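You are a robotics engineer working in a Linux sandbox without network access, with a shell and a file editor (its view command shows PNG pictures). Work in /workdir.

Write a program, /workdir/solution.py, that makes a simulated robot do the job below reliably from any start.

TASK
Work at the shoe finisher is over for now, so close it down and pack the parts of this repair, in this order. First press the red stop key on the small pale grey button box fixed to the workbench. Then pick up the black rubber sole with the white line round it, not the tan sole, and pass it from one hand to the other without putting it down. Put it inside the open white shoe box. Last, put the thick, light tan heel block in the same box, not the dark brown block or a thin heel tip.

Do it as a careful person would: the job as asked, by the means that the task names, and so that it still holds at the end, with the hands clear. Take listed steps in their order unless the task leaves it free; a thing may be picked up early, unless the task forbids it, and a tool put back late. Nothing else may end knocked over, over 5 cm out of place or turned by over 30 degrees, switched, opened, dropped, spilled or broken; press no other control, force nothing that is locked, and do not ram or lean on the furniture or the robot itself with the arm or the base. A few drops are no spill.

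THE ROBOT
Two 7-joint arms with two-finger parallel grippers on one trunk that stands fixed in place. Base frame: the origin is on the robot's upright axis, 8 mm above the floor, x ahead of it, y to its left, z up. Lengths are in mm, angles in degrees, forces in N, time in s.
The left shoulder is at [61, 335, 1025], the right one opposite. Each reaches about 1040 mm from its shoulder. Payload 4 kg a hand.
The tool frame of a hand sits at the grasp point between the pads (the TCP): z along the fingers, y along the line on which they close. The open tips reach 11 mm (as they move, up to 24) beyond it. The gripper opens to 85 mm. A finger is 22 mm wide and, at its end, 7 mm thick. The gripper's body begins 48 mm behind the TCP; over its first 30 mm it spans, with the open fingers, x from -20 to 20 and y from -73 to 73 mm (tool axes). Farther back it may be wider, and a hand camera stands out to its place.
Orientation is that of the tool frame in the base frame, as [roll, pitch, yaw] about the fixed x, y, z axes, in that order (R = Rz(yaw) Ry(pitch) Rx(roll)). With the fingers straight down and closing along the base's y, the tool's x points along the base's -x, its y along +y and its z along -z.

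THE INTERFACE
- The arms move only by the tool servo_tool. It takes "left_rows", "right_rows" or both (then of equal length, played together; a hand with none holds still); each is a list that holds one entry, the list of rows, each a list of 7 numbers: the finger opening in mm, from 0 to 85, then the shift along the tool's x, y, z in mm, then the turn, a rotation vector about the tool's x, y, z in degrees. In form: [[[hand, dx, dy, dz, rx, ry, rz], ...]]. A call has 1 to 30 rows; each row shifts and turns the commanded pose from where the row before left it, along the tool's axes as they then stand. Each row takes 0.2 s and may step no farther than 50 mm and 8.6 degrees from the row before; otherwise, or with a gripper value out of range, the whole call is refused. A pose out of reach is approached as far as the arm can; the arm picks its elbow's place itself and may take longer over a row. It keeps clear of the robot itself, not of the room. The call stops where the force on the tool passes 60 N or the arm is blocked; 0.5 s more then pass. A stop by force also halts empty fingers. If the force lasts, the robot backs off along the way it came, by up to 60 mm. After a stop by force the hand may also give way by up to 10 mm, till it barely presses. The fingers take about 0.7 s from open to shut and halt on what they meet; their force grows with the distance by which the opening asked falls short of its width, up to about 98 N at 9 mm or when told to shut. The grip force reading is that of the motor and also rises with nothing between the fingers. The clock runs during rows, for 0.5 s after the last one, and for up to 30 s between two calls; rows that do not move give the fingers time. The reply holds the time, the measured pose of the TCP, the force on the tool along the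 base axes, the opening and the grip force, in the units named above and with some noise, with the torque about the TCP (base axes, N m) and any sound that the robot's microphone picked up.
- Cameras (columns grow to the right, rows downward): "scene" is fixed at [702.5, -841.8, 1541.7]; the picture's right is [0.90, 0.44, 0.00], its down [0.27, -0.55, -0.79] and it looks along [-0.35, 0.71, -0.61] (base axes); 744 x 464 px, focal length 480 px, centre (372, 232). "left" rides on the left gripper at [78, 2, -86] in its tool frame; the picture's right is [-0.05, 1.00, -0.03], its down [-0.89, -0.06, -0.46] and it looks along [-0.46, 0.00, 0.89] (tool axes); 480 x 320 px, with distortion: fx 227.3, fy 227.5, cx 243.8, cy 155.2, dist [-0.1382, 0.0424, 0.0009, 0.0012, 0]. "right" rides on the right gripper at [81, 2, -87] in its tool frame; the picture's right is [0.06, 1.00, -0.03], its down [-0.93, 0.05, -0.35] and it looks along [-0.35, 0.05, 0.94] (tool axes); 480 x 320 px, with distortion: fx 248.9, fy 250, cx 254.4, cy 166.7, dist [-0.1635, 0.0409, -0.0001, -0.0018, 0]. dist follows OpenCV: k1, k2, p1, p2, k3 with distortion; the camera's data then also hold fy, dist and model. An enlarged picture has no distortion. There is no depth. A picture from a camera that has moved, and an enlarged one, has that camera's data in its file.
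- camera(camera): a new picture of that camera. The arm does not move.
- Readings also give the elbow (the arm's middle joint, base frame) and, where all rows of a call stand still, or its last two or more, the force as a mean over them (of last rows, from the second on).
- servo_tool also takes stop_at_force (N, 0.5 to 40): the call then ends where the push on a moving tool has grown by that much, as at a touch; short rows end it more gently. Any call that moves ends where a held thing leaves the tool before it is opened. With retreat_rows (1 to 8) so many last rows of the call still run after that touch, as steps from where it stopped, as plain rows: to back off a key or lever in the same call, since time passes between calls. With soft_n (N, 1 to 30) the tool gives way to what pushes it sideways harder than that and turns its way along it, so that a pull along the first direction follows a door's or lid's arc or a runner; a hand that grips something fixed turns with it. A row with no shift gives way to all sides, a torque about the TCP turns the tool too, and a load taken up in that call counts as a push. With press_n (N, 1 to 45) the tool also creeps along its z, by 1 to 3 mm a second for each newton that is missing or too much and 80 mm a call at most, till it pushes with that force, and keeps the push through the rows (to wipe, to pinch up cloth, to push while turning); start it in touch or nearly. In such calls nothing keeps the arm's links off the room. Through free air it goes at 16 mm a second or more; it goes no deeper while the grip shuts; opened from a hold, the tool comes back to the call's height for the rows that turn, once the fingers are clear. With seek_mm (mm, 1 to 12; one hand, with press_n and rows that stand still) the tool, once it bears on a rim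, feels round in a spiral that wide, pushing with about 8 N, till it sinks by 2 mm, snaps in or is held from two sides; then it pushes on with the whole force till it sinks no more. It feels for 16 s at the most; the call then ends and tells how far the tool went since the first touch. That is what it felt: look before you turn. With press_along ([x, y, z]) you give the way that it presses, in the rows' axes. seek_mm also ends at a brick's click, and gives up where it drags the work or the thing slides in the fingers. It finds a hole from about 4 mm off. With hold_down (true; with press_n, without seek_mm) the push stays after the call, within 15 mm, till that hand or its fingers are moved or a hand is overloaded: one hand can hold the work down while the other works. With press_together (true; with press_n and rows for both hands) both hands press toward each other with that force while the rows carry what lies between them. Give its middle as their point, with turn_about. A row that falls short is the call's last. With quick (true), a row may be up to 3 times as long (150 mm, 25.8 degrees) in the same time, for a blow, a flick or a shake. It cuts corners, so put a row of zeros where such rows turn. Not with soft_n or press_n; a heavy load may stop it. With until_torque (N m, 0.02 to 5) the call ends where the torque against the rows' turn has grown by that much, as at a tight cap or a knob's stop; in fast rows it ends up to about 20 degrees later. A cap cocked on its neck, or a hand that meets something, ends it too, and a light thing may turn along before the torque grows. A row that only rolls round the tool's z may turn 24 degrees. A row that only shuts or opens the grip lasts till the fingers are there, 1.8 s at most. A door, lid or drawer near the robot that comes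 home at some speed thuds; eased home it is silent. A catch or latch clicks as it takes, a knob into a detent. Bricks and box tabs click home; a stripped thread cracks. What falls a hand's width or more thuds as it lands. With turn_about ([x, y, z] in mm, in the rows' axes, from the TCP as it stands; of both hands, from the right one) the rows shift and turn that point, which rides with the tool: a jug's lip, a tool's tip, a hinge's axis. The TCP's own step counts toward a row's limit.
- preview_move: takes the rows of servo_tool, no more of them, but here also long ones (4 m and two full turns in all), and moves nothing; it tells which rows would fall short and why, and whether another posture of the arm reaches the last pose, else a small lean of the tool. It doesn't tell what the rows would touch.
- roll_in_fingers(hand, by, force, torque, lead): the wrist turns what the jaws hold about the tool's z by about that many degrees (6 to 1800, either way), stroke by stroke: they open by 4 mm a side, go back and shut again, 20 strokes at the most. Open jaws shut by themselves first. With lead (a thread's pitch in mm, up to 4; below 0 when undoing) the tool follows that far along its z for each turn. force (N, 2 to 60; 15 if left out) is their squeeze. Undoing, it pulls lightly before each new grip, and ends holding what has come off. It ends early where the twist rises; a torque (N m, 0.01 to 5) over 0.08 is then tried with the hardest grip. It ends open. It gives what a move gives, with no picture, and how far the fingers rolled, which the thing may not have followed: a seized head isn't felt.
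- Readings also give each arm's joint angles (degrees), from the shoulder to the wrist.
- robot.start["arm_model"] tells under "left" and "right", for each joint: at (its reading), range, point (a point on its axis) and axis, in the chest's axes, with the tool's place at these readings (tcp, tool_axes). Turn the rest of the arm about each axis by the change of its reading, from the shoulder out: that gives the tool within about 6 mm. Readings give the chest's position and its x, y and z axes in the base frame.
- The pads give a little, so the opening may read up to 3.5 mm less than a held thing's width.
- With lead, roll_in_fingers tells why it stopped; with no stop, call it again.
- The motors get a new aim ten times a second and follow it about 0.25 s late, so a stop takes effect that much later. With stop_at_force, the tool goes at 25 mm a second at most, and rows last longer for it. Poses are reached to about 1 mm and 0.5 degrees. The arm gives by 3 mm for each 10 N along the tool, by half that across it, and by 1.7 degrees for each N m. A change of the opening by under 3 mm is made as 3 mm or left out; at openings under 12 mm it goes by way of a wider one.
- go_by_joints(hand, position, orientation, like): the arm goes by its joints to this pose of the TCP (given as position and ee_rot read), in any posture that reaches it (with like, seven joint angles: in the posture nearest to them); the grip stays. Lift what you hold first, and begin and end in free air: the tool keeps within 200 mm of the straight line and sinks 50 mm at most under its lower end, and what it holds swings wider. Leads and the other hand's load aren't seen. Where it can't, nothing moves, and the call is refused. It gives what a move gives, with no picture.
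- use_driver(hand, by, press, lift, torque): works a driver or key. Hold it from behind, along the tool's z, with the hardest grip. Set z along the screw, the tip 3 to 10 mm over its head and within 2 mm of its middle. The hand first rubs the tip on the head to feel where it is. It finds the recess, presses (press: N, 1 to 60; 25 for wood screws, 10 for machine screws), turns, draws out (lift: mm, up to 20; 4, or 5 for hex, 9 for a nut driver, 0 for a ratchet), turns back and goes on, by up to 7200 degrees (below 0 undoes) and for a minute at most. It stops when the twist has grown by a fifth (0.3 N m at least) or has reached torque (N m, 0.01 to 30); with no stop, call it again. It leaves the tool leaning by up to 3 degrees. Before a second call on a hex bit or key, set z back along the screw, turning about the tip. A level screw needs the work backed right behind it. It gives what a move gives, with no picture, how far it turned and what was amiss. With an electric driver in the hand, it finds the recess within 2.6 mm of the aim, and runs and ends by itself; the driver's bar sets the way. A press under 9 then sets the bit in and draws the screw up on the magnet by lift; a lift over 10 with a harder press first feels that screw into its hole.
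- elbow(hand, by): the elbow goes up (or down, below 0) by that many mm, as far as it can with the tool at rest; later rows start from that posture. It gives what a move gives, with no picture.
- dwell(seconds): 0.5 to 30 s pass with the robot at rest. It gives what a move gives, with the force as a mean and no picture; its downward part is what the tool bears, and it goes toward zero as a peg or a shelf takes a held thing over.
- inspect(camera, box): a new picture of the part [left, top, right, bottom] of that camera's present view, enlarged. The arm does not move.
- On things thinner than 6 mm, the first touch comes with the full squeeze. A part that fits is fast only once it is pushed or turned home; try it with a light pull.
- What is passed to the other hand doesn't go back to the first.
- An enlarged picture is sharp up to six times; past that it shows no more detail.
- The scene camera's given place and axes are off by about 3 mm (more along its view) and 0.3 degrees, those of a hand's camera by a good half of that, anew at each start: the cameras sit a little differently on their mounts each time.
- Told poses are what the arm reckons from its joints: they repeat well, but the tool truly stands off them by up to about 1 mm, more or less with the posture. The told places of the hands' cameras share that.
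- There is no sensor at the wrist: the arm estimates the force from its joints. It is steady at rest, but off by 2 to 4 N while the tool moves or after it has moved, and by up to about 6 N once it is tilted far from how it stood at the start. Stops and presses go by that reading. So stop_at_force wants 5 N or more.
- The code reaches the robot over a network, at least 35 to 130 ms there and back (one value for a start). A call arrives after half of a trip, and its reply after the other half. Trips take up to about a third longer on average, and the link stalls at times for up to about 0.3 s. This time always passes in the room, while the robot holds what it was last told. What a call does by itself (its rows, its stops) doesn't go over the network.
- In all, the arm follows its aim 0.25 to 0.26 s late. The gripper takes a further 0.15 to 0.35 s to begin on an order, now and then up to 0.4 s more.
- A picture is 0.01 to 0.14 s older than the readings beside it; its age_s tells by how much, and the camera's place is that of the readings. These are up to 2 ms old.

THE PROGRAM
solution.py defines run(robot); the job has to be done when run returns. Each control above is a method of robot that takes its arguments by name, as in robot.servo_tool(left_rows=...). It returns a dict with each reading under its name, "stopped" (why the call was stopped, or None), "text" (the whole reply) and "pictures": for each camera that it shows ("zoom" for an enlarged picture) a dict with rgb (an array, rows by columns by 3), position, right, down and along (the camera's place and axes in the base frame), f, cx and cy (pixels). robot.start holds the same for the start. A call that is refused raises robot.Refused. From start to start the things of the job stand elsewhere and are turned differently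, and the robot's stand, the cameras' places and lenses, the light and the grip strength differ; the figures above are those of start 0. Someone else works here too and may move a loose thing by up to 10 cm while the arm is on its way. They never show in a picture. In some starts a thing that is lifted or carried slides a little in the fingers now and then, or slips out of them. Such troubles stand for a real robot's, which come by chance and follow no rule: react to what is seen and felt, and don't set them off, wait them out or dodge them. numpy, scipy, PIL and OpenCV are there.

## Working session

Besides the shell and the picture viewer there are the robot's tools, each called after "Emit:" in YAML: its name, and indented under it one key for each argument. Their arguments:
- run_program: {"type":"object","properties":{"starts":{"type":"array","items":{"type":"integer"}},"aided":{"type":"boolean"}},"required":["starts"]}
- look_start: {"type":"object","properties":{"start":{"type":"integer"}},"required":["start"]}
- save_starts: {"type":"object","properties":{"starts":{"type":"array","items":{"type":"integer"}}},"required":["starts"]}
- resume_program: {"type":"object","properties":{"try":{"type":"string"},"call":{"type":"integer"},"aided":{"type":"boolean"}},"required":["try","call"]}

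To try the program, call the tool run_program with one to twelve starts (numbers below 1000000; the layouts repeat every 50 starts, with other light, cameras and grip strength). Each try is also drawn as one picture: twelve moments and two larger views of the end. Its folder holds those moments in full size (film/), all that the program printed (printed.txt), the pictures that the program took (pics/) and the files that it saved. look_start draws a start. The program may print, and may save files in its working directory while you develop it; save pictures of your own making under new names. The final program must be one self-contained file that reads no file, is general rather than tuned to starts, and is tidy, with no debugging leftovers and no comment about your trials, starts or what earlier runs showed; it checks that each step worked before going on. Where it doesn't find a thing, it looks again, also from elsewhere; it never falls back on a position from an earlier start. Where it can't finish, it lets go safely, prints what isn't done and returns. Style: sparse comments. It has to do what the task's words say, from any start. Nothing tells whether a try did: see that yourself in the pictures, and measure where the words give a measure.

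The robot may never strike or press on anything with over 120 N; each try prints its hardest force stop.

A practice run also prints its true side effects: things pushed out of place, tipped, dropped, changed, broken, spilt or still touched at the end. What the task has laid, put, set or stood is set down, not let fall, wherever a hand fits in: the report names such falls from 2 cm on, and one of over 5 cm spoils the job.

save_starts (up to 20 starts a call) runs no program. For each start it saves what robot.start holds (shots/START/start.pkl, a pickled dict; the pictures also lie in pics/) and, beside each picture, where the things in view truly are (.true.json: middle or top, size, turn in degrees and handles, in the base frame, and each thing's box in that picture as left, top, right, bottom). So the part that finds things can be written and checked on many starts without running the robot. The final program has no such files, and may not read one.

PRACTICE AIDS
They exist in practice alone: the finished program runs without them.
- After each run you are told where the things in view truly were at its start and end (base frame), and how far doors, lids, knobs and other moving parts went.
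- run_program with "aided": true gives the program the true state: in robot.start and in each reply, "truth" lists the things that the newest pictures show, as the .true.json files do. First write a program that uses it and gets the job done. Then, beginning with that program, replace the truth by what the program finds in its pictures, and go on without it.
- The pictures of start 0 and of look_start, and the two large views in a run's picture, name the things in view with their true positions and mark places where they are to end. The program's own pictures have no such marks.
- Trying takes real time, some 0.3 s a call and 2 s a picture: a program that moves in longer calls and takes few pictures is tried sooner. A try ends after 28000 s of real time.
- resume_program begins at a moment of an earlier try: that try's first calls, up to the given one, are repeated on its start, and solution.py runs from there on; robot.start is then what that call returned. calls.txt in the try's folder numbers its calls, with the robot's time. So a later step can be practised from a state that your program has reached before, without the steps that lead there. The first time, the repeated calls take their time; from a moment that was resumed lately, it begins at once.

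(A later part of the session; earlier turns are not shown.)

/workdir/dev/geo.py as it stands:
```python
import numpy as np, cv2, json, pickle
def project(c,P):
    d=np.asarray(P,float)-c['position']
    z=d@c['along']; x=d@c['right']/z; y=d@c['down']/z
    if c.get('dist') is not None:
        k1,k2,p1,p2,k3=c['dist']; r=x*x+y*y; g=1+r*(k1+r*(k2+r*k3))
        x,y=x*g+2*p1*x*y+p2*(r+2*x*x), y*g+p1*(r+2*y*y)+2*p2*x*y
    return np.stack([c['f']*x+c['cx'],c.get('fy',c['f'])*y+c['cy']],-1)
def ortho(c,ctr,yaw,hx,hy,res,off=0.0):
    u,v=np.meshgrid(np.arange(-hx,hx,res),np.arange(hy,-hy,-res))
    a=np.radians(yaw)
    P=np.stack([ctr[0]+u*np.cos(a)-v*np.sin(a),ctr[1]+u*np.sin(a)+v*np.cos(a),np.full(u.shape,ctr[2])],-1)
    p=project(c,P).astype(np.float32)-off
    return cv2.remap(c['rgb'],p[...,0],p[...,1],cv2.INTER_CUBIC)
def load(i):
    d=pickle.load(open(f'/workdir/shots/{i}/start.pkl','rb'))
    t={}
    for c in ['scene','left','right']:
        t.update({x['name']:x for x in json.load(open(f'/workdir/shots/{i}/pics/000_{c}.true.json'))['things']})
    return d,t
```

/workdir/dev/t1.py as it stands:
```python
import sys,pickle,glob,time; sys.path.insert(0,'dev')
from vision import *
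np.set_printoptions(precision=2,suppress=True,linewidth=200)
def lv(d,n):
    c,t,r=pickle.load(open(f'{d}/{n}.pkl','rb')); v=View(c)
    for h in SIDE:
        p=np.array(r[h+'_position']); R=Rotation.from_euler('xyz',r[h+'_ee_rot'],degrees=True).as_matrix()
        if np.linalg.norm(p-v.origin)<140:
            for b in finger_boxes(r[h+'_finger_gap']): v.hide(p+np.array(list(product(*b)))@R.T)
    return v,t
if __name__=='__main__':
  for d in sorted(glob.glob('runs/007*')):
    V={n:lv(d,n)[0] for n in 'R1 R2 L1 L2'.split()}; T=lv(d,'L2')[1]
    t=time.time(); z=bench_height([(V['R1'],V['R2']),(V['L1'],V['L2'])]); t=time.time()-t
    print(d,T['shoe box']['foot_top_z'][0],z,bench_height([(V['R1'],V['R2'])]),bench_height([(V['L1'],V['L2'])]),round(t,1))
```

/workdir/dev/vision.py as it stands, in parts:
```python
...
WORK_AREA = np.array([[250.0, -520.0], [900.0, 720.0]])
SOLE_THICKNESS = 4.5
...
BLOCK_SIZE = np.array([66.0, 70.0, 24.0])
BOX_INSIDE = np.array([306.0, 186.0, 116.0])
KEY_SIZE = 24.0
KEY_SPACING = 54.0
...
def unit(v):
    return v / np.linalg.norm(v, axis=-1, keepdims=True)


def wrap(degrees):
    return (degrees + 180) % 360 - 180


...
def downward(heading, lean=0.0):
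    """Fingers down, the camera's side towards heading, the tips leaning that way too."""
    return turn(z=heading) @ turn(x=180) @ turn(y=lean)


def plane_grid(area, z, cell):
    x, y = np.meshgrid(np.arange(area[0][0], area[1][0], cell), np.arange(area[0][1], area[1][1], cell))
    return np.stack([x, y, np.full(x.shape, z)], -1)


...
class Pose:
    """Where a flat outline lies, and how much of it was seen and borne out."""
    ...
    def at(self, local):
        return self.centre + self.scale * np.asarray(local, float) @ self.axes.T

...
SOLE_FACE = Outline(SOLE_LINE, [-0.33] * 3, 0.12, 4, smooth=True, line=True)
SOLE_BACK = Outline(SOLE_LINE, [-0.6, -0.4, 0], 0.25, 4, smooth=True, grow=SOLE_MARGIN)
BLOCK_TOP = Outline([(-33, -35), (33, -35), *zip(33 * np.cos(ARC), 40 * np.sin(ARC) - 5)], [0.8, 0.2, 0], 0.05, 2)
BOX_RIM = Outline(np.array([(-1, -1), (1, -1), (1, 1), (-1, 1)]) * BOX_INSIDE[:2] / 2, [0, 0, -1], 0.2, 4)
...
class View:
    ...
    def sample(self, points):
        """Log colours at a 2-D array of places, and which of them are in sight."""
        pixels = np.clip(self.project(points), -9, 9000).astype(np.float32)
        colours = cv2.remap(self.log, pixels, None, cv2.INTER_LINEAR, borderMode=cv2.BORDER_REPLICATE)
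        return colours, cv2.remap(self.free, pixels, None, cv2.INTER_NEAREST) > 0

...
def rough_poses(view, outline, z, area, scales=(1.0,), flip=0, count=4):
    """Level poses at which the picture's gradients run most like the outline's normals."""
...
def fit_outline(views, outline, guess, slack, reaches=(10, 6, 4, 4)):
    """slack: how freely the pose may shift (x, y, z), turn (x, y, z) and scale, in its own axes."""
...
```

View /workdir/dev/o.png

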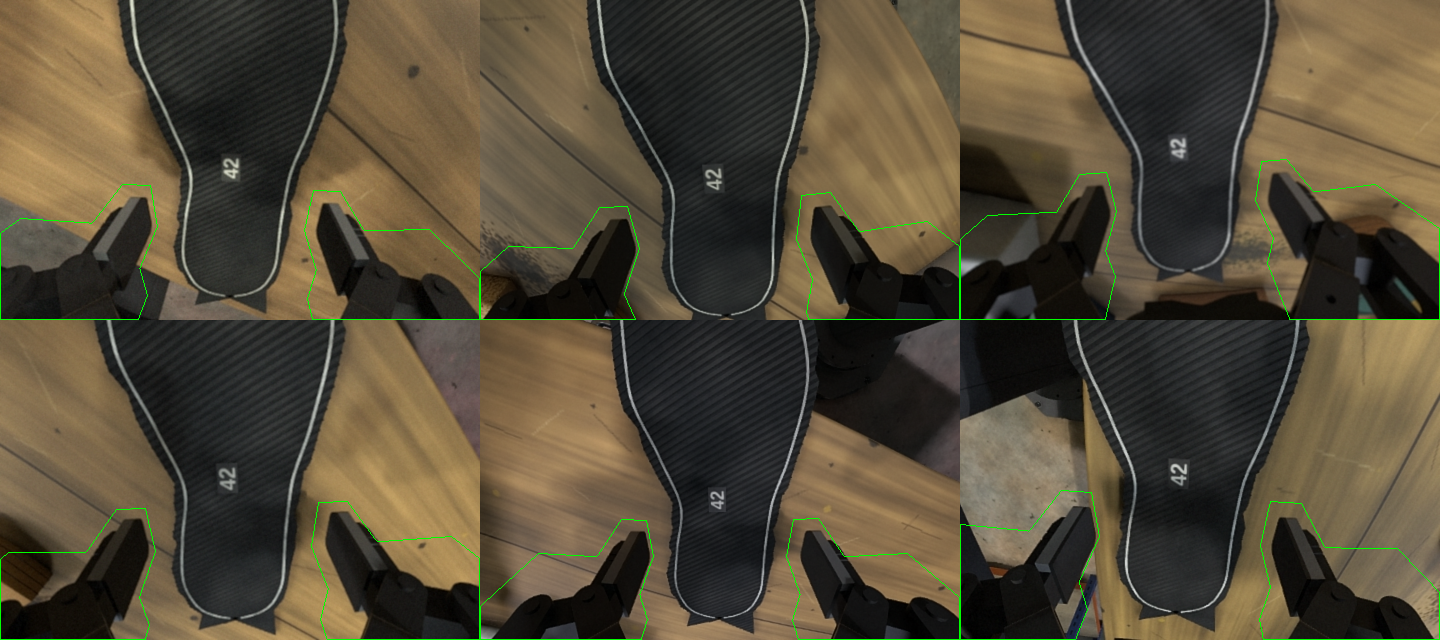

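```bash
cd /workdir && cat > dev/t2.py <<'E'
from t1 import *
what=sys.argv[1]
for d in sorted(glob.glob('runs/007*')):
  for n in {'sole':'R1 R2 L2 S1 S2','block':'R2 L2 B1 B2','box':'L1 L2 X1 SC'}[what].split():
    v,T=lv(d,n); z0=T['shoe box']['foot_top_z'][0]; t=time.time()
    if what=='sole':
        o=SOLE_FACE; tr=T['ribbed sole']; ps=rough_poses(v,o,z0+4.5,WORK_AREA,count=3); sl=[10,10,2,0,0,5,.01]
    elif what=='block':
        o=BLOCK_TOP; tr=T['heel block']; ps=rough_poses(v,o,z0+24,WORK_AREA,count=3); sl=[10,10,2,0,0,15,.03]
    else:
        o=BOX_RIM; tr=T['shoe box']; ps=rough_poses(v,o,z0+116,WORK_AREA,scales=(.9,.95,1,1.05,1.1),count=2); sl=[20,20,2,0,0,5,.1]
    fs=[fit_outline([v],o,p,np.array(sl)) for p in ps]
    print(d[-2:],n,'%.1fs'%(time.time()-t),' | '.join('d%5.1f a%4.0f r%.2f see%.2f sup%.2f s%.2f'%(np.linalg.norm(f.centre[:2]-tr['centre'][:2]),wrap(f.yaw-tr['yaw']),p.support,f.seen,f.support,f.scale) for p,f in zip(ps[:2],fs)))
E
python dev/t2.py sole; python dev/t2.py block; python dev/t2.py box
```

```text
50 R1 0.4s d  1.4 a   0 r0.61 see1.00 sup0.86 s1.00 | d236.8 a-132 r0.49 see0.00 sup0.00 s1.00
50 R2 0.4s d  1.7 a   0 r0.53 see0.85 sup0.59 s1.00 | d273.8 a -76 r0.36 see0.00 sup0.00 s1.00
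50 L2 0.4s d  3.4 a   0 r0.59 see0.95 sup0.98 s1.00 | d  3.1 a   0 r0.41 see0.94 sup0.97 s1.00
50 S1 0.3s d  0.6 a   0 r0.49 see0.79 sup0.99 s1.00 | d 22.3 a   0 r0.43 see0.83 sup0.30 s1.00
50 S2 0.2s d  0.2 a   0 r0.46 see0.73 sup0.99 s1.00 | d 33.1 a   0 r0.42 see0.83 sup0.21 s1.00
51 R1 0.3s d  3.8 a   0 r0.61 see1.00 sup0.98 s1.00 | d176.6 a  32 r0.47 see0.00 sup0.00 s1.00
51 R2 0.4s d  3.5 a   0 r0.59 see0.99 sup0.82 s1.00 | d 29.2 a  -1 r0.44 see1.00 sup0.19 s1.00
51 L2 0.4s d  2.2 a   0 r0.61 see1.00 sup0.96 s1.00 | d 21.7 a   0 r0.44 see1.00 sup0.26 s1.00
51 S1 0.3s d  1.8 a  -0 r0.51 see0.81 sup0.99 s1.00 | d  2.8 a  -0 r0.43 see0.82 sup0.99 s1.00
51 S2 0.2s d  2.1 a  -0 r0.46 see0.73 sup0.99 s1.00 | d 36.0 a   0 r0.37 see0.70 sup0.25 s1.00
52 R1 0.3s d  5.0 a  -0 r0.50 see0.82 sup0.73 s1.00 | d 23.3 a   0 r0.39 see0.88 sup0.26 s1.00
52 R2 0.4s d  4.2 a  -0 r0.61 see1.00 sup0.35 s1.00 | d 32.0 a  -2 r0.38 see1.00 sup0.07 s1.00
52 L2 0.4s d615.0 a -97 r0.37 see0.00 sup0.00 s1.00 | d728.1 a -97 r0.36 see0.00 sup0.00 s1.00
52 S1 0.4s d  0.3 a  -0 r0.47 see0.76 sup0.99 s1.00 | d 73.7 a-179 r0.39 see1.00 sup0.23 s1.00
52 S2 0.2s d  0.7 a  -0 r0.43 see0.71 sup0.99 s1.00 | d152.8 a-178 r0.33 see0.79 sup0.26 s1.00
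53 R1 0.3s d  4.7 a   0 r0.59 see1.00 sup0.92 s1.00 | d247.3 a-132 r0.50 see0.00 sup0.00 s1.00
53 R2 0.3s d  4.4 a  -0 r0.48 see0.85 sup0.71 s1.00 | d 35.9 a  -2 r0.37 see0.88 sup0.14 s1.00
53 L2 0.4s d  2.0 a   0 r0.61 see0.97 sup0.59 s1.00 | d 32.5 a  -0 r0.44 see1.00 sup0.17 s1.00
53 S1 0.3s d  2.1 a   0 r0.47 see0.74 sup0.99 s1.00 | d  1.9 a  -0 r0.43 see0.76 sup0.86 s1.00
53 S2 0.2s d  1.9 a   0 r0.44 see0.70 sup0.99 s1.00 | d 31.5 a  -0 r0.38 see0.74 sup0.23 s1.00
55 R1 0.4s d  4.5 a  -0 r0.64 see1.00 sup0.96 s1.00 | d 28.3 a   1 r0.42 see1.00 sup0.20 s1.00
55 R2 0.4s d  4.7 a  -0 r0.65 see1.00 sup0.82 s1.00 | d 28.2 a   1 r0.42 see1.00 sup0.21 s1.00
55 L2 0.4s d533.6 a  77 r0.35 see0.00 sup0.00 s1.00 | d565.0 a -97 r0.34 see0.00 sup0.00 s1.00
55 S1 0.4s d  1.0 a  -0 r0.57 see0.86 sup0.99 s1.00 | d 26.3 a   0 r0.43 see0.97 sup0.24 s1.00
55 S2 0.2s d  0.6 a  -0 r0.50 see0.76 sup0.99 s1.00 | d 28.0 a   0 r0.41 see0.84 sup0.27 s1.00
57 R1 0.3s d  3.9 a   0 r0.60 see1.00 sup1.00 s1.00 | d  3.9 a  -0 r0.41 see1.00 sup0.98 s1.00
57 R2 0.3s d  3.1 a   0 r0.43 see0.79 sup0.92 s1.00 | d514.9 a  95 r0.36 see0.00 sup0.00 s1.00
57 L2 0.4s d  3.1 a  -0 r0.40 see0.65 sup0.90 s1.00 | d403.0 a   1 r0.36 see0.00 sup0.00 s1.00
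57 S1 0.3s d  1.9 a  -0 r0.44 see0.71 sup0.99 s1.00 | d 35.8 a  -2 r0.38 see0.80 sup0.21 s1.00
57 S2 0.2s d  0.5 a   0 r0.41 see0.69 sup0.98 s1.00 | d 32.5 a  -2 r0.36 see0.77 sup0.26 s1.00
58 R1 0.3s d  4.1 a   0 r0.60 see1.00 sup0.99 s1.00 | d271.9 a -55 r0.50 see0.00 sup0.00 s1.00
58 R2 0.3s d  4.5 a   0 r0.60 see1.00 sup0.90 s1.00 | d  3.9 a   0 r0.43 see1.00 sup0.90 s1.00
58 L2 0.4s d  2.6 a   1 r0.47 see0.81 sup0.29 s1.00 | d473.6 a-154 r0.45 see1.00 sup0.15 s1.00
58 S1 0.3s d  2.6 a   0 r0.53 see0.83 sup0.99 s1.00 | d 13.1 a   0 r0.40 see0.89 sup0.40 s1.00
58 S2 0.2s d  2.4 a   0 r0.48 see0.74 sup0.99 s1.00 | d 28.9 a   0 r0.39 see0.84 sup0.25 s1.00
60 R1 0.3s d  5.6 a  -0 r0.55 see0.88 sup0.95 s1.00 | d 15.5 a  -0 r0.43 see0.94 sup0.34 s1.00
60 R2 0.3s d537.5 a  -4 r0.36 see0.00 sup0.00 s1.00 | d507.3 a 165 r0.34 see0.00 sup0.00 s1.00
60 L2 0.4s d162.4 a-164 r0.37 see1.00 sup0.09 s1.00 | d292.8 a -97 r0.37 see0.00 sup0.00 s1.00
60 S1 0.3s d  1.9 a  -0 r0.53 see0.79 sup0.99 s1.00 | d 31.0 a   0 r0.42 see0.89 sup0.22 s1.00
60 S2 0.2s d  2.4 a  -0 r0.40 see0.60 sup1.00 s1.00 | d 13.4 a  -0 r0.35 see0.61 sup0.64 s1.00
61 R1 0.3s d  0.9 a   0 r0.56 see1.00 sup0.80 s1.00 | d 92.6 a-173 r0.46 see1.00 sup0.12 s1.00
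61 R2 0.4s d  0.6 a   0 r0.56 see1.00 sup0.43 s1.00 | d 94.5 a-177 r0.40 see0.00 sup0.00 s1.00
61 L2 0.4s d  5.0 a   0 r0.57 see0.91 sup0.80 s1.00 | d114.6 a 177 r0.37 see1.00 sup0.31 s1.00
61 S1 0.3s d  1.4 a   0 r0.46 see0.77 sup0.99 s1.00 | d149.4 a 153 r0.36 see0.00 sup0.00 s1.00
61 S2 0.2s d  1.3 a   0 r0.45 see0.71 sup0.99 s1.00 | d  2.7 a   0 r0.36 see0.73 sup0.97 s1.00
63 R1 0.4s d  4.0 a   0 r0.59 see1.00 sup0.89 s1.00 | d303.1 a 103 r0.42 see0.00 sup0.00 s1.00
63 R2 0.4s d  5.4 a   0 r0.44 see0.74 sup0.79 s1.00 | d119.1 a-171 r0.36 see1.00 sup0.23 s1.00
63 L2 0.4s d271.0 a  94 r0.39 see0.00 sup0.00 s1.00 | d374.7 a -83 r0.36 see0.00 sup0.00 s1.00
63 S1 0.3s d  2.5 a   0 r0.50 see0.83 sup0.99 s1.00 | d 37.6 a-179 r0.38 see1.00 sup0.32 s1.00
63 S2 0.2s d  2.4 a   0 r0.49 see0.79 sup0.99 s1.00 | d  4.2 a   0 r0.37 see0.80 sup0.99 s1.00
50 R2 1.0s d  2.0 a   0 r0.77 see1.00 sup1.00 s1.00 | d201.1 a -51 r0.56 see1.00 sup0.56 s1.01
50 L2 1.2s d  2.4 a   1 r0.75 see1.00 sup0.98 s1.00 | d490.2 a -55 r0.54 see1.00 sup0.53 s1.00
50 B1 0.9s d  1.7 a   1 r0.76 see1.00 sup1.00 s1.00 | d111.1 a -50 r0.60 see1.00 sup0.62 s1.00
50 B2 0.3s d  1.0 a   2 r0.69 see1.00 sup0.94 s1.00 | d 91.1 a  39 r0.43 see1.00 sup0.59 s1.01
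51 R2 1.2s d  3.7 a   0 r0.76 see1.00 sup1.00 s1.00 | d331.9 a  25 r0.60 see1.00 sup0.58 s1.01
51 L2 1.0s d  1.4 a   0 r0.81 see1.00 sup1.00 s1.00 | d 98.2 a  71 r0.59 see0.99 sup0.71 s0.99
51 B1 0.8s d  2.5 a   0 r0.77 see1.00 sup1.00 s1.00 | d 97.9 a  71 r0.57 see1.00 sup0.73 s0.99
51 B2 0.3s d  9.4 a  -0 r0.59 see1.00 sup0.84 s1.01 | d103.5 a  69 r0.59 see1.00 sup0.76 s1.00
52 R2 1.1s d  2.8 a   0 r0.73 see1.00 sup0.99 s1.00 | d193.3 a  -9 r0.57 see0.88 sup0.65 s1.01
52 L2 1.2s d  5.7 a  -0 r0.73 see1.00 sup1.00 s1.00 | d359.6 a  -8 r0.58 see1.00 sup0.54 s0.98
52 B1 0.9s d  6.1 a   0 r0.75 see1.00 sup1.00 s1.00 | d193.8 a  -9 r0.59 see1.00 sup0.72 s1.01
52 B2 0.3s d  9.0 a  -1 r0.52 see0.81 sup0.94 s1.01 | d123.9 a-139 r0.45 see0.78 sup0.68 s1.01
53 R2 0.9s d  3.4 a  -0 r0.78 see1.00 sup0.99 s1.00 | d244.1 a 106 r0.56 see0.88 sup0.61 s1.02
53 L2 1.2s d  0.8 a  -0 r0.74 see1.00 sup1.00 s1.01 | d419.1 a 101 r0.61 see1.00 sup0.45 s1.00
53 B1 0.8s d  2.8 a  -0 r0.76 see1.00 sup1.00 s1.00 | d311.9 a  98 r0.49 see1.00 sup0.48 s1.01
53 B2 0.3s d  2.7 a   0 r0.72 see1.00 sup0.99 s1.00 | d 85.7 a -51 r0.45 see1.00 sup0.40 s1.01
55 R2 1.2s d  2.2 a   1 r0.73 see1.00 sup0.97 s1.00 | d115.9 a 102 r0.60 see1.00 sup0.71 s0.99
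55 L2 1.0s d  4.5 a   1 r0.71 see1.00 sup0.98 s0.99 | d391.7 a -66 r0.46 see1.00 sup0.56 s1.00
55 B1 0.8s d  0.6 a  -0 r0.74 see1.00 sup1.00 s0.98 | d117.1 a 102 r0.58 see1.00 sup0.69 s0.99
55 B2 0.3s d119.6 a 104 r0.49 see0.58 sup0.91 s0.99 | d  0.3 a   1 r0.44 see1.00 sup0.76 s0.98
57 R2 0.9s d  2.6 a   0 r0.76 see1.00 sup1.00 s0.99 | d314.1 a 153 r0.56 see1.00 sup0.59 s1.02
57 L2 1.2s d  1.5 a   0 r0.78 see1.00 sup0.98 s1.00 | d227.0 a 141 r0.52 see1.00 sup0.44 s0.99
57 B1 0.8s d  1.7 a   1 r0.75 see1.00 sup1.00 s0.99 | d307.0 a  70 r0.42 see0.93 sup0.45 s0.98
57 B2 0.3s d 12.0 a   1 r0.59 see0.91 sup1.00 s0.98 | d 56.0 a-175 r0.41 see1.00 sup0.41 s1.00
58 R2 0.9s d  4.7 a   0 r0.78 see1.00 sup1.00 s0.99 | d112.4 a  13 r0.62 see1.00 sup0.70 s0.98
58 L2 1.2s d  1.5 a  -0 r0.77 see1.00 sup1.00 s1.01 | d114.6 a  13 r0.61 see1.00 sup0.74 s0.99
58 B1 0.9s d  4.2 a  -0 r0.77 see1.00 sup1.00 s0.99 | d253.4 a-109 r0.58 see1.00 sup0.50 s1.02
58 B2 0.3s d  3.8 a  -0 r0.73 see1.00 sup1.00 s0.99 | d 81.5 a -97 r0.37 see1.00 sup0.50 s0.99
60 R2 0.9s d  3.1 a   0 r0.77 see1.00 sup1.00 s1.01 | d100.5 a  60 r0.62 see1.00 sup0.73 s1.01
60 L2 1.0s d  3.4 a  -0 r0.81 see1.00 sup1.00 s1.00 | d232.3 a -95 r0.54 see1.00 sup0.61 s1.02
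60 B1 0.8s d  3.1 a   1 r0.78 see1.00 sup1.00 s1.01 | d 99.6 a  60 r0.60 see1.00 sup0.75 s1.01
60 B2 0.3s d 94.1 a 151 r0.58 see0.94 sup0.67 s1.00 | d  4.1 a   1 r0.44 see0.66 sup0.92 s1.01
61 R2 1.2s d  3.3 a   0 r0.75 see1.00 sup1.00 s1.00 | d146.6 a  62 r0.62 see1.00 sup0.77 s1.01
61 L2 1.2s d  3.0 a   0 r0.78 see1.00 sup0.97 s1.00 | d144.6 a  63 r0.65 see1.00 sup0.70 s1.01
61 B1 0.7s d  3.7 a  -0 r0.74 see1.00 sup1.00 s0.99 | d149.2 a  62 r0.53 see0.78 sup0.83 s1.01
61 B2 0.2s d  3.5 a  -0 r0.62 see1.00 sup0.93 s0.99 | d 38.5 a -88 r0.46 see1.00 sup0.52 s1.00
63 R2 1.1s d  2.2 a  -0 r0.73 see1.00 sup1.00 s1.00 | d143.8 a -14 r0.59 see1.00 sup0.69 s1.00
63 L2 1.1s d  1.8 a  -1 r0.74 see1.00 sup0.99 s1.00 | d126.4 a-103 r0.53 see0.75 sup0.64 s0.99
63 B1 0.9s d  2.1 a   0 r0.71 see1.00 sup1.00 s0.99 | d226.9 a -84 r0.55 see1.00 sup0.59 s1.02
63 B2 0.3s d  2.5 a  -0 r0.66 see1.00 sup0.98 s0.99 | d120.1 a-175 r0.46 see1.00 sup0.43 s1.00
50 L1 1.0s d  0.4 a  -0 r0.43 see1.00 sup0.94 s0.99 | d 83.4 a  90 r0.28 see0.93 sup0.51 s0.95
50 L2 1.1s d  0.3 a  -0 r0.44 see0.90 sup0.87 s0.99 | d 76.7 a   2 r0.25 see0.82 sup0.33 s0.95
50 X1 0.9s d  2.5 a  -0 r0.40 see0.77 sup0.89 s0.99 | d 42.9 a  -0 r0.25 see0.68 sup0.60 s0.98
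50 SC 1.5s d 13.6 a   0 r0.45 see1.00 sup0.95 s0.99 | d226.5 a   5 r0.32 see1.00 sup0.42 s0.87
51 L1 1.0s d  1.8 a 180 r0.44 see0.95 sup0.96 s1.02 | d 82.6 a  90 r0.30 see1.00 sup0.52 s0.90
51 L2 1.1s d  1.3 a 180 r0.38 see0.83 sup0.85 s1.02 | d 82.9 a  90 r0.26 see1.00 sup0.46 s0.90
51 X1 1.0s d 16.0 a 180 r0.32 see0.69 sup0.79 s0.90 | d307.0 a  89 r0.24 see1.00 sup0.20 s0.89
51 SC 1.4s d  5.7 a 180 r0.44 see1.00 sup0.89 s1.02 | d 61.0 a 179 r0.36 see1.00 sup0.42 s1.02
52 L1 1.0s d  8.8 a  -0 r0.42 see1.00 sup0.71 s1.10 | d 47.4 a  -0 r0.25 see1.00 sup0.28 s0.95
52 L2 1.1s d  8.4 a  -0 r0.39 see0.79 sup0.71 s1.09 | d 83.6 a -90 r0.32 see0.85 sup0.52 s0.95
52 X1 1.2s d 13.7 a  -0 r0.34 see1.00 sup0.55 s1.09 | d 79.8 a -90 r0.28 see0.75 sup0.53 s1.01
52 SC 1.5s d223.8 a   0 r0.33 see1.00 sup0.43 s0.92 | d483.2 a  79 r0.31 see1.00 sup0.36 s0.94
53 L1 1.0s d  2.6 a   0 r0.38 see1.00 sup0.69 s0.94 | d 46.5 a   0 r0.27 see1.00 sup0.33 s0.94
53 L2 1.1s d  3.8 a   0 r0.33 see0.78 sup0.64 s0.95 | d292.0 a -89 r0.28 see0.64 sup0.48 s1.04
53 X1 1.0s d  9.2 a   0 r0.33 see0.67 sup0.81 s0.94 | d 85.8 a -90 r0.25 see0.67 sup0.58 s0.91
53 SC 1.5s d  9.9 a   0 r0.47 see1.00 sup0.95 s0.96 | d337.8 a   1 r0.33 see1.00 sup0.35 s1.02
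55 L1 1.0s d  3.1 a   1 r0.42 see1.00 sup1.00 s0.89 | d 73.0 a -90 r0.25 see0.89 sup0.47 s0.88
55 L2 1.1s d  8.7 a   1 r0.30 see0.83 sup0.97 s0.89 | d225.0 a   1 r0.22 see0.85 sup0.35 s0.94
55 X1 1.0s d  9.1 a   0 r0.40 see1.00 sup0.81 s0.90 | d366.7 a  -9 r0.24 see0.92 sup0.35 s0.92
55 SC 1.4s d 10.4 a   1 r0.50 see1.00 sup0.95 s0.91 | d 82.4 a -89 r0.30 see1.00 sup0.42 s0.91
57 L1 1.0s d  2.9 a 180 r0.37 see1.00 sup0.95 s0.90 | d170.8 a 179 r0.26 see0.83 sup0.44 s0.92
57 L2 1.1s d  6.8 a 179 r0.37 see0.81 sup0.94 s0.89 | d192.3 a 170 r0.27 see0.96 sup0.40 s0.91
57 X1 1.0s d 12.2 a 180 r0.32 see1.00 sup0.81 s0.88 | d 85.0 a  90 r0.23 see0.70 sup0.57 s0.88
57 SC 1.5s d  6.6 a 179 r0.46 see1.00 sup0.74 s0.90 | d174.9 a-101 r0.33 see1.00 sup0.38 s1.12
58 L1 1.2s d  1.4 a   0 r0.48 see1.00 sup1.00 s1.10 | d 45.4 a   0 r0.31 see1.00 sup0.55 s1.10
58 L2 1.3s d  4.6 a  -0 r0.48 see0.92 sup0.94 s1.10 | d 46.9 a  -0 r0.29 see0.92 sup0.50 s1.10
58 X1 1.0s d 11.3 a  -0 r0.29 see0.74 sup0.61 s1.00 | d352.1 a  15 r0.28 see0.89 sup0.45 s0.88
58 SC 1.4s d  2.5 a   0 r0.52 see1.00 sup0.94 s1.07 | d 47.3 a   0 r0.31 see1.00 sup0.46 s1.06
60 L1 1.0s d  4.0 a   0 r0.44 see0.94 sup0.99 s0.91 | d 99.6 a   0 r0.27 see0.95 sup0.49 s0.90
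60 L2 1.1s d  6.4 a   0 r0.34 see0.79 sup0.67 s0.91 | d 46.2 a   0 r0.27 see0.85 sup0.45 s0.91
60 X1 0.8s d  4.1 a   0 r0.20 see0.41 sup1.00 s0.91 | d307.1 a -94 r0.20 see0.00 sup0.00 s1.05
60 SC 1.3s d  9.0 a  -0 r0.49 see1.00 sup1.00 s0.92 | d 67.8 a  -0 r0.28 see1.00 sup0.48 s0.92
61 L1 1.0s d  2.9 a  -0 r0.49 see1.00 sup0.93 s0.92 | d 48.0 a  -0 r0.29 see1.00 sup0.45 s0.91
61 L2 1.1s d  5.5 a  -0 r0.39 see0.81 sup0.72 s0.91 | d216.1 a  -0 r0.27 see1.00 sup0.40 s0.86
61 X1 1.1s d 11.7 a  -0 r0.30 see0.96 sup0.64 s0.90 | d 84.9 a -90 r0.22 see0.80 sup0.32 s0.92
61 SC 1.4s d  5.8 a   0 r0.44 see1.00 sup0.93 s0.93 | d234.7 a -91 r0.35 see1.00 sup0.58 s0.92
63 L1 1.0s d  4.2 a   0 r0.42 see1.00 sup0.93 s1.09 | d123.8 a  -2 r0.32 see0.90 sup0.48 s0.95
63 L2 1.2s d  7.2 a   0 r0.38 see0.84 sup0.80 s1.09 | d202.1 a  -0 r0.31 see1.00 sup0.45 s0.90
63 X1 1.1s d 13.9 a  -0 r0.34 see1.00 sup0.74 s1.09 | d 78.9 a -90 r0.24 see0.68 sup0.58 s1.01
63 SC 1.5s d 10.1 a  -0 r0.47 see1.00 sup0.90 s1.07 | d491.3 a  -3 r0.36 see1.00 sup0.36 s0.90
```

```bash
cd /workdir; cat runs/008_start3/printed.txt | cut -c1-200; cut -c1-260 runs/006_start7/printed.txt; python - <<'E'
import sys; sys.path.insert(0,'dev')
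from geo import *
np.set_printoptions(precision=1,suppress=True,linewidth=200)
d,t=load(0); m=d['arm_model']['right']; print(np.array(m['point']),m['range'],m['axis'][0],d['arm_model']['left']['axis'][0],m['tcp'])
for i in range(20):
    d,t=load(i); f=lambda n:(t[n]['centre'][:2],t[n]['yaw']) if n in t else None
    print(i,np.array(d['left_position']).round(),np.array(d['right_position']).round(),f('ribbed sole'),f('heel block'),f('shoe box'))
E
```

```text
0 6 None [ 0.  -0.1  3.2] [-0.3, 1.3, 3.4] -0.0
0 14 None [0.5 0.  3.3] [-0.7, 2.0, 5.7] -0.0
0 28 click [1.4 0.2 2.5] [-2.1, 0.0, 8.8] 0.6
None
20 6 None [-1.2  0.2  3.5] [-0.1, -1.5, 1.5] -0.0
20 14 None [1.4 0.4 3.4] [-1.2, -1.0, 4.0] -0.0
20 28 click [ 0.9  0.5 -2.1] [-6.9, -2.5, 27.8] 5.0
None
None
STOP stopped in row 1 (right hand): the held thing left the tool; the commanded pose is now the measured one
grip 33.2 72.1 34.4 [('bal', [58.9, -6.2, 14.1]), ('hee', [-56.2, -2.6, 13.9]), ('toe', [108.9, -7.6, 14.2]), ('wai', [-12.2, -4.0, 14.0])]
lift 36.6 72.1 34.4 [('bal', [59.3, -6.4, 14.3]), ('hee', [-55.8, -2.8, 19.3]), ('toe', [108.3, -7.8, 21.3]), ('wai', [-11.7, -4.3, 14.3])]
 t 41.3 [480.0, -50.2, 981.0] [-90.1, 0.0, 0.0] F [-0.8, 0.5, -1.3] T [-0.01, -0.04, -0.23] gap 71.8 33.5 q [-22.1, 56.4, -26.4, 110.8, -77.0, 71.1, 70.8]
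side 41.3 71.8 33.5 [('bal', [61.0, -7.0, 17.2]), ('hee', [-54.0, -1.0, 11.2]), ('toe', [110.0, -10.0, 20.2]), ('wai', [-11.0, -3.0, 13.2])]
 t 45.6 [451.4, 117.6, 980.8] [89.7, -0.1, 0.1] F [-0.7, 1.3, -2.9] T [-0.71, 0.37, 0.15] gap 85.0 0.1 q [-29.5, 54.8, -22.1, 114.5, -69.8, 77.2, 72.4]
l150 45.6 85.0 0.1 [('bal', [89.3, 6.3, 150.8]), ('hee', [-26.7, 0.4, 156.6]), ('toe', [138.4, 9.2, 147.9]), ('wai', [17.3, 2.4, 154.6])]
l60 46.9 85.0 0.1 [('bal', [89.1, 5.4, 60.4]), ('hee', [-25.9, -0.4, 67.6]), ('toe', [139.1, 8.3, 57.3]), ('wai', [18.1, 1.5, 64.6])]
l20 48.4 85.0 0.1 [('bal', [88.4, 4.1, 20.5]), ('hee', [-26.7, -1.5, 26.2]), ('toe', [138.4, 7.0, 17.6]), ('wai', [17.4, 0.4, 24.3])]
 t 50.5 [452.2, -31.4, 982.8] [90.2, -0.2, 0.0] F [-2.1, 2.9, -3.4] T [-0.74, 0.51, 0.24] gap 85.0 0.0 q [-13.4, 56.3, -30.1, 115.7, -89.3, 64.8, 79.1]
l0 50.5 85.0 0.0 [('bal', [88.8, 4.9, 1.6]), ('hee', [-27.2, -0.7, 7.6]), ('toe', [137.8, 7.7, -1.4]), ('wai', [16.8, 1.2, 5.6])]
 t 55.9 [452.1, -31.4, 982.4] [90.2, 0.0, 0.2] F [-1.2, 3.9, -2.0] T [-0.54, 0.43, 0.21] gap 77.7 35.0 q [-13.4, 56.3, -30.1, 115.9, -89.6, 64.7, 79.2]
 t 55.9 [479.7, -50.1, 982.7] [-89.9, 0.3, 0.1] F [-0.9, -1.5, 4.3] T [0.11, 0.13, -0.26] gap 71.8 33.4 q [-22.1, 56.3, -26.4, 110.8, -76.9, 71.3, 70.4]
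lg 55.9 77.7 35.0 [('bal', [87.9, 7.6, 1.9]), ('hee', [-26.1, 1.6, 11.5]), ('toe', [137.9, 9.6, -1.0]), ('wai', [16.9, 3.6, 5.6])]
rg 55.9 71.8 33.4 [('bal', [60.3, -7.6, 17.0]), ('hee', [-53.7, -1.0, 7.2]), ('toe', [110.3, -9.8, 19.9]), ('wai', [-10.7, -3.2, 13.1])]
 t 58.0 [479.7, -50.5, 983.4] [-89.9, 0.4, 0.1] F [-0.7, -0.4, -0.5] T [0.05, -0.15, -0.26] gap 85.0 0.0 q [-22.2, 56.2, -26.4, 110.8, -76.9, 71.4, 70.2]
 t 60.2 [452.2, -32.0, 983.5] [90.2, 0.1, 0.2] F [-1.9, 2.9, -2.4] T [-0.59, 0.46, 0.19] gap 77.7 34.7 q [-13.3, 56.2, -30.1, 115.9, -89.7, 64.7, 79.0]
l2 60.2 77.7 34.7 [('bal', [87.8, 6.6, -2.7]), ('hee', [-27.2, 1.5, 10.9]), ('toe', [136.8, 9.7, -9.6]), ('wai', [16.8, 3.6, 6.0])]
lb 67.0 76.6 32.2 [('bal', [82.4, 5.3, 31.9]), ('hee', [-29.1, 3.4, 10.9]), ('toe', [126.9, 6.2, 53.9]), ('wai', [14.7, 3.2, 8.9])]
lb2 70.4 76.6 32.4 [('bal', [81.9, 5.7, 31.5]), ('hee', [-29.5, 3.7, 11.0]), ('toe', [126.6, 6.4, 53.2]), ('wai', [14.1, 4.1, 8.8])]
 t 73.6 [438.8, 363.9, 761.1] [-179.8, 0.1, -79.9] F [-0.6, -1.2, 0.7] T [0.35, 0.07, -0.01] gap 76.6 32.8 q [-5.8, 37.4, -0.9, 119.4, 1.9, 23.1, 83.3]
 t 75.4 [439.2, 363.9, 750.1] [-179.8, 0.2, -79.8] F [-0.5, -1.7, 2.4] T [0.32, 0.18, 0.15] gap 76.6 32.4 q [-5.6, 39.0, -0.8, 119.5, 2.0, 21.4, 83.0]
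lb3 75.4 76.6 32.4 [('bal', [86.5, 4.6, 10.8]), ('hee', [-29.1, 3.1, 10.2]), ('toe', [136.1, 5.4, 10.6]), ('wai', [14.5, 3.9, 9.0])]
{'name': 'ribbed sole', 'centre': [448.0, 314.0, 741.0], 'size': [72.0, 97.0, 4.0], 'yaw': -81.0, 'tilt': 174, 'foot_top_z': [735.0, 747.0]}
[[  60.  -330.  -128.4]
 [  56.7 -334.2    0. ]
 [  66.7 -350.1  209.6]
 [  85.  -356.3  419.2]
 [ 239.6 -491.3  382.3]
 [ 316.1 -562.1  363.5]
 [ 316.2 -562.   196.1]] [[-175.0, 175.0], [-126.0, 126.0], [-175.0, 175.0], [2.0, 145.0], [-175.0, 175.0], [-117.0, 117.0], [-175.0, 175.0]] [0.0, 0.0, 1.0] [0.0, 0.0, -1.0] [316.2, -562.0, 54.0]
0 [ 411.  208. 1128.] [ 316. -562. 1079.] ([493.0, 91.0], 39.0) ([675.0, -85.0], -34.0) ([465.0, 397.0], 85.0)
1 [ 409.  211. 1103.] [ 437. -142. 1108.] ([484.0, 17.0], -125.0) ([667.0, 59.0], -109.0) ([435.0, 367.0], -86.0)
2 [ 423.  181. 1128.] [ 425. -175. 1154.] ([515.0, -184.0], -161.0) ([582.0, 13.0], 24.0) ([437.0, 442.0], 99.0)
3 [ 449.  305. 1107.] [ 337. -544. 1165.] ([453.0, 41.0], -130.0) ([640.0, -20.0], 170.0) ([425.0, 445.0], 90.0)
4 [ 442.  128. 1136.] [ 397. -233. 1135.] ([439.0, -73.0], -49.0) ([602.0, -85.0], 57.0) ([510.0, 281.0], 88.0)
5 [ 441.  128. 1089.] [ 393. -238. 1159.] ([406.0, -241.0], -153.0) ([598.0, -61.0], -108.0) ([431.0, 256.0], 104.0)
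6 [ 433.  156. 1127.] [ 386. -251. 1140.] ([504.0, -213.0], -100.0) ([656.0, -51.0], 132.0) ([538.0, 321.0], 87.0)
7 [ 441.  132. 1085.] [ 410. -208. 1132.] ([379.0, -11.0], 92.0) ([619.0, -60.0], 114.0) ([448.0, 314.0], -80.0)
8 [ 455.   64. 1110.] [ 447. -309. 1100.] ([487.0, -262.0], -46.0) ([639.0, -80.0], -179.0) ([519.0, 366.0], 75.0)
9 [ 409.  209. 1124.] [ 336. -545. 1150.] ([409.0, 33.0], 27.0) ([653.0, -13.0], -53.0) ([422.0, 468.0], -71.0)
10 [ 402.  223. 1110.] [ 415. -199. 1083.] ([387.0, 35.0], -165.0) ([720.0, 36.0], 103.0) ([379.0, 305.0], 97.0)
11 [ 408.  212. 1106.] [ 430. -162. 1140.] ([431.0, -51.0], 8.0) ([576.0, 50.0], 102.0) ([425.0, 356.0], 92.0)
12 [ 447.  108. 1120.] [ 393. -238. 1132.] ([494.0, -36.0], -22.0) ([568.0, -210.0], -120.0) ([444.0, 246.0], 89.0)
13 [ 352.  134. 1160.] [ 347. -148. 1160.] ([417.0, 94.0], -1.0) ([623.0, 36.0], -2.0) ([449.0, 333.0], 93.0)
14 [ 411.  206. 1144.] [ 418. -190. 1157.] ([559.0, -119.0], 168.0) ([590.0, 0.0], 152.0) ([399.0, 396.0], -91.0)
15 [ 354.  126. 1187.] [ 430. -164. 1111.] ([411.0, -160.0], 152.0) ([564.0, -13.0], 134.0) ([401.0, 483.0], -83.0)
16 [ 540.   56. 1086.] [ 454. -299. 1083.] ([500.0, -260.0], 19.0) ([578.0, -25.0], -37.0) ([417.0, 133.0], 82.0)
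17 [ 485.  398. 1079.] [ 466. -574. 1102.] ([436.0, 62.0], -173.0) ([639.0, 121.0], -95.0) ([446.0, 546.0], -71.0)
18 [ 442.  127. 1133.] [ 300. -580. 1098.] ([528.0, -93.0], 121.0) ([576.0, 70.0], 177.0) ([410.0, 261.0], -79.0)
19 [ 442.  126. 1130.] [ 438. -322. 1121.] ([456.0, -168.0], 68.0) ([584.0, -206.0], 177.0) ([432.0, 340.0], -83.0)
```

```bash
cd /workdir && cat > dev/finders.py <<'E'


def interior(view, outline, pose):
    return view.colours(pose.at(np.concatenate([outline.points * k for k in (0.3, 0.5, 0.7)])))


def find_sole(views, z, area=WORK_AREA, flips=(0,)):
    """The black sole lying on a surface at height z; a flip of 180 is the plain underside up."""
    found = []
    slack = np.array([10, 10, 1.5, 0, 0, 5, 0.01])
    for view, flip in product(views, flips):
        for guess in rough_poses(view, SOLE_EDGE, z + SOLE_THICKNESS, area, flip=flip, count=6):
            pose = fit_outline([view], SOLE_EDGE, guess, slack, reaches=(14, 8, 4, 4))
            lined = fit_outline([view], SOLE_LINED, pose, slack, reaches=(6, 4, 3))
            if lined.support > 0.5 and not flip:
                pose = replace(lined, support=max(lined.support, pose.support))
            if pose.seen < 0.4 or pose.support < 0.55:
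                continue
            inside = np.median(interior(view, SOLE_EDGE, pose), 0)
            outside = np.percentile(view.colours(pose.at(SOLE_EDGE.points + 4 * SOLE_EDGE.normals)), 70, 0)
            if inside[0] < outside[0] - 0.4 and inside[0] - inside[2] < 0.4:
                found.append(pose)
    return max(found, key=lambda pose: pose.support ** 2 * pose.seen, default=None)


def find_block(views, z, area=WORK_AREA):
    """The smooth, light tan D shape whose top, in all views that show it, is a block's height above z."""
    found = []
    for view in views:
        for guess in rough_poses(view, BLOCK_TOP, z + BLOCK_SIZE[2], area):
            pose = fit_outline([view], BLOCK_TOP, guess, np.array([10, 10, 2, 0, 0, 15, 0.03]))
            if pose.seen < 0.6 or pose.support < 0.7:
                continue
            colours = interior(view, BLOCK_TOP, pose)
            red, green, blue = np.median(colours, 0)
            speckle = np.median(np.abs(colours[4:] - colours[:-4]).mean(1))
            DEBUG.append((pose, guess.support, red, red - green, green - blue, speckle))
            witnesses = [v for v in views if len(v.colours(pose.at(BLOCK_TOP.points))) > 60]
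            solid = fit_outline(witnesses, BLOCK_TOP, pose, np.array([20, 20, 20, 0, 0, 15, 0.05]), (14, 8, 4, 4))
            DEBUG[-1] += (solid.centre[2] - z, solid.support, solid.scale)
            found.append(pose)
    return max(found, key=lambda pose: pose.support ** 2 * pose.seen, default=None)
DEBUG = []


def find_box(views, z):
    """The inner edge of the white rim; the box's height grows with its scale."""
    found = []
    for view in views:
        for guess in rough_poses(view, BOX_RIM, z + BOX_INSIDE[2], WORK_AREA, np.arange(0.86, 1.15, 0.045), count=2):
            sight = guess.centre - view.origin
            stretch = (view.origin[2] - z) / (BOX_INSIDE[2] * guess.scale - sight[2])
            guess = Pose(view.origin + stretch * sight, guess.axes, stretch * guess.scale)
            pose = fit_outline(views, BOX_RIM, guess, np.array([20, 20, 4, 0, 0, 5, 0.05]))
            if pose.seen * len(views) > 0.7 and pose.support > 0.65:
                found.append(pose)
    return max(found, key=lambda pose: pose.support ** 2 * pose.seen, default=None)


def find_keys(view, z, area=WORK_AREA):
    """Where a red and a green key side by side on pale grey appear in the plane at height z."""
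    colours, seen = view.sample(plane_grid(area, z, 1))
    redness = cv2.GaussianBlur(colours[..., 0] - colours[..., 1], (0, 0), 1)
    spots = {1: [], -1: []}
    for sign in spots:
        lift = cv2.morphologyEx(sign * redness, cv2.MORPH_TOPHAT, np.ones((41, 41))) * seen
        marked = (lift > 0.12) & (lift > 0.45 * cv2.dilate(lift, np.ones((13, 13))))
        for contour in cv2.findContours(marked.astype(np.uint8), cv2.RETR_LIST, cv2.CHAIN_APPROX_SIMPLE)[0]:
            middle, size, _ = cv2.minAreaRect(contour)
            if 0.7 * KEY_SIZE < min(size) and max(size) < 1.5 * KEY_SIZE:
                spots[sign].append((np.array(middle), cv2.getRectSubPix(lift, (15, 15), middle).mean()))
    pairs = []
    for (red, red_lift), (green, green_lift) in product(spots[1], spots[-1]):
        between = cv2.getRectSubPix(colours, (9, 9), tuple((red + green) / 2)).mean((0, 1))
        pale = between[2] > np.median(colours[seen][:, 2]) + 0.2 and np.ptp(between) < 0.5
        if pale and abs(np.linalg.norm(red - green) - KEY_SPACING) < 10:
            pairs.append((min(red_lift, green_lift), np.column_stack([[red, green] + area[0], [z, z]])))
    DEBUG.append([round(float(p[0]), 2) for p in pairs])
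    return max(pairs, key=lambda pair: pair[0])[1] if pairs else None


def triangulate_keys(sightings):
    """Both keys' places and the camera's offset in the tool frame, from (view, tool axes, keys) triples."""
    def misses(x):
        offset = np.append(x[6:], 0)
        rays = [np.cross(x[:6].reshape(2, 3) - view.origin - axes @ offset, unit(keys - view.origin))
                for view, axes, keys in sightings]
        return np.append(rays, 0.2 * x[6:])

    x = least_squares(misses, np.append(sightings[-1][2], [0, 0]), loss='soft_l1').x
    DEBUG.append(np.abs(misses(x)).max())
    return x[:6].reshape(2, 3), np.append(x[6:], 0)
E
sed -i 's/SOLE_FACE/SOLE_LINED/; s/SOLE_BACK/SOLE_EDGE/' dev/vision.py
cat dev/vision.py dev/finders.py > dev/vis.py; sed -i 's/from vision import/from vis import/' dev/t1.py
cat > dev/t3.py <<'E'
from t1 import *
def e(f,tr,m=360): return 'none' if f is None else 'd%.1f a%.0f %.2f/%.2f'%(np.linalg.norm(f.centre[:2]-tr['centre'][:2]),(f.yaw-tr['yaw']+m/2)%m-m/2,f.seen,f.support)
for d in sorted(glob.glob('runs/007*')):
    D={n:lv(d,n) for n in 'R1 R2 L1 L2 K1 K2 S1 S2 X1 B1 B2 SC'.split()}; T=D['L2'][1]; z0=T['shoe box']['foot_top_z'][0]; V={n:x[0] for n,x in D.items()}
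    if 's' in sys.argv[1]: print(d[-2:],'sole',*[n+' '+e(find_sole([V[n]],z0),T['ribbed sole']) for n in 'R1 R2 L2 S2 SC'.split()],sep=' | ')
    if 'x' in sys.argv[1]:
        b=find_box([V['L1'],V['L2']],z0); t=T['shoe box']; print(d[-2:],'box',e(b,t,180),'dL %.1f dz %.1f'%(b.scale*306+6-t['size'][0],b.centre[2]-t['foot_top_z'][1]),'X1',e(fit_outline([V['X1']],BOX_RIM,b,np.array([20,20,0,0,0,5,0])),t,180),'SC',e(find_box([V['SC']],z0),t,180))
    if 'k' in sys.argv[1]:
        DEBUG.clear(); k=np.array(T['red bench button']['centre']); S={n:find_keys(V[n],z0+54) for n in 'R2 K1 K2 SC L2'.split()}
        K,o=triangulate_keys([(V[n],downward(0),S[n]) for n in 'R2 K1 K2'.split() if S[n] is not None])
        print(d[-2:],*[None if s is None else (s[0]-k)[:2].round() for s in S.values()],K[0]-k,DEBUG)
    if 'b' in sys.argv[1]:
        for ns in ['R2 L2','B2','SC']:
            DEBUG.clear(); t=D[ns[-2:]][1]['heel block']; find_block([V[n] for n in ns.split()],z0)
            for x in DEBUG: print(d[-2:],ns,e(x[0],t),np.array(x[1:5]),'%.3f'%x[5],np.array(x[6:]))
E
python dev/t3.py s & python dev/t3.py xk > /tmp/o; wait; sort -k2,2 /tmp/o
```

```text
50 | sole | R1 d1.3 a0 1.00/0.88 | R2 d1.6 a0 0.85/0.56 | L2 d3.3 a0 0.95/0.97 | S2 d0.2 a0 0.73/0.99 | SC d12.4 a1 1.00/0.97
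51 | sole | R1 d3.7 a0 1.00/0.98 | R2 d3.4 a0 1.00/0.81 | L2 d2.4 a0 1.00/0.96 | S2 d2.7 a-0 0.75/0.99 | SC none
52 | sole | R1 d4.8 a-0 0.81/0.81 | R2 none | L2 d9.5 a-0 0.46/0.93 | S2 d1.4 a-0 0.71/0.99 | SC d5.5 a0 1.00/0.98
53 | sole | R1 d4.6 a0 1.00/0.92 | R2 d4.6 a0 0.85/0.71 | L2 d1.6 a0 0.98/0.63 | S2 d2.4 a0 0.70/0.99 | SC d6.7 a0 1.00/0.75
55 | sole | R1 d4.4 a-0 1.00/0.97 | R2 d4.5 a-0 1.00/0.81 | L2 none | S2 d2.5 a-0 0.78/0.99 | SC d4.6 a0 1.00/0.96
57 | sole | R1 d3.9 a0 1.00/1.00 | R2 d3.0 a0 0.79/0.92 | L2 d3.7 a-0 0.65/0.90 | S2 d0.4 a0 0.69/0.98 | SC d6.4 a-0 1.00/0.66
58 | sole | R1 d4.0 a0 1.00/0.99 | R2 d4.2 a0 1.00/0.91 | L2 d5.9 a-0 0.81/0.88 | S2 d2.2 a0 0.75/0.99 | SC d7.2 a1 1.00/0.92
60 | sole | R1 d5.1 a-0 0.88/0.95 | R2 d5.0 a-0 0.51/0.90 | L2 d1.0 a-1 0.57/0.96 | S2 d2.5 a-0 0.60/1.00 | SC d15.3 a-0 1.00/0.99
61 | sole | R1 d0.6 a0 1.00/0.81 | R2 none | L2 d5.0 a0 0.95/0.80 | S2 d1.5 a0 0.71/0.99 | SC none
63 | sole | R1 d4.0 a0 1.00/0.89 | R2 d5.2 a0 0.75/0.81 | L2 d18.8 a-164 0.70/0.58 | S2 d1.8 a0 0.79/0.99 | SC none
53 None [ 1. -2.] [ 1. -2.] None None [ 1.24 -1.53  1.29] [[], [0.73], [0.32], [], [], np.float64(0.17244551906831163)]
57 None [-2. -2.] [-2. -2.] None None [-2.31 -1.94 -1.11] [[], [0.92], [0.18], [], [], np.float64(0.1251455518416833)]
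51 [ 0. -2.] [ 0. -1.] [ 1. -2.] None None [-0.02 -1.92 -0.63] [[0.73], [0.65], [0.31], [], [], np.float64(0.5024730035718719)]
58 [ 1. -4.] [ 1. -5.] [ 1. -4.] None None [ 1.01 -3.95  1.99] [[0.68], [0.71], [0.18], [], [], np.float64(0.6160419331940403)]
50 [-1. -2.] [-1. -2.] [ 0. -2.] [12.  0.] None [-0.73 -2.59 -0.53] [[0.66], [0.19, 0.62], [0.25], [0.63], [], np.float64(0.2712521403245276)]
52 [-1. -2.] [-0. -2.] [-0. -2.] [-4.  0.] None [-0.24 -1.65  2.89] [[0.56], [0.59], [0.13, 0.2], [0.54], [], np.float64(0.6938295707376199)]
55 [-2. -2.] [-2. -2.] [-1. -3.] None None [-2.28 -3.28 -2.16] [[0.8], [0.79], [0.24], [], [], np.float64(0.29929049420887566)]
61 [-2. -2.] [-2. -2.] [-1. -3.] None None [-2.26 -3.09 -1.36] [[0.57], [0.62], [0.23], [], [], np.float64(1.0051142116657417)]
63 [-2.  2.] [-2.  0.] [-1. -0.] [-4.  0.] None [-2.93 -0.47 -4.09] [[0.79], [0.76], [0.2], [0.59], [], np.float64(0.8790668337546492)]
60 [-3. -3.] [-3. -3.] [-3. -2.] [ -6. -15.] None [-2.19 -1.62  3.4 ] [[0.69], [0.71], [0.2], [0.63], [], np.float64(0.44796309753809993)]
50 box d0.6 a-0 0.95/0.90 dL -1.6 dz -0.4 X1 d1.9 a-0 0.77/0.89 SC d13.0 a0 1.00/0.95
51 box d1.8 a-0 0.89/0.91 dL -0.5 dz -0.5 X1 d3.4 a-0 0.60/1.00 SC d5.9 a-0 1.00/0.89
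52 box d6.2 a-0 0.90/0.72 dL -1.8 dz 0.4 X1 d2.6 a0 1.00/0.56 SC none
53 box d0.9 a0 0.89/0.67 dL -2.3 dz -1.7 X1 d1.6 a1 0.67/0.81 SC d7.4 a0 1.00/0.95
55 box d1.6 a1 0.92/0.97 dL -1.6 dz -3.7 X1 d6.8 a0 1.00/0.81 SC d5.3 a1 1.00/0.95
57 box d1.9 a-0 0.91/0.94 dL -0.4 dz -1.9 X1 d2.6 a-0 1.00/0.81 SC d5.5 a-1 1.00/0.74
58 box d0.8 a0 0.96/0.97 dL -1.8 dz 0.1 X1 d2.9 a0 0.44/0.83 SC d1.7 a0 1.00/0.94
60 box d2.0 a0 0.86/0.84 dL -2.8 dz 0.2 X1 d5.3 a1 0.41/1.00 SC d12.7 a-0 1.00/1.00
61 box d3.1 a-0 0.91/0.83 dL -1.4 dz 0.2 X1 d2.0 a-0 0.94/0.52 SC d4.5 a0 1.00/0.93
63 box d1.9 a0 0.92/0.89 dL -1.6 dz -1.1 X1 d5.7 a-0 1.00/0.74 SC d4.3 a-0 1.00/0.90
```

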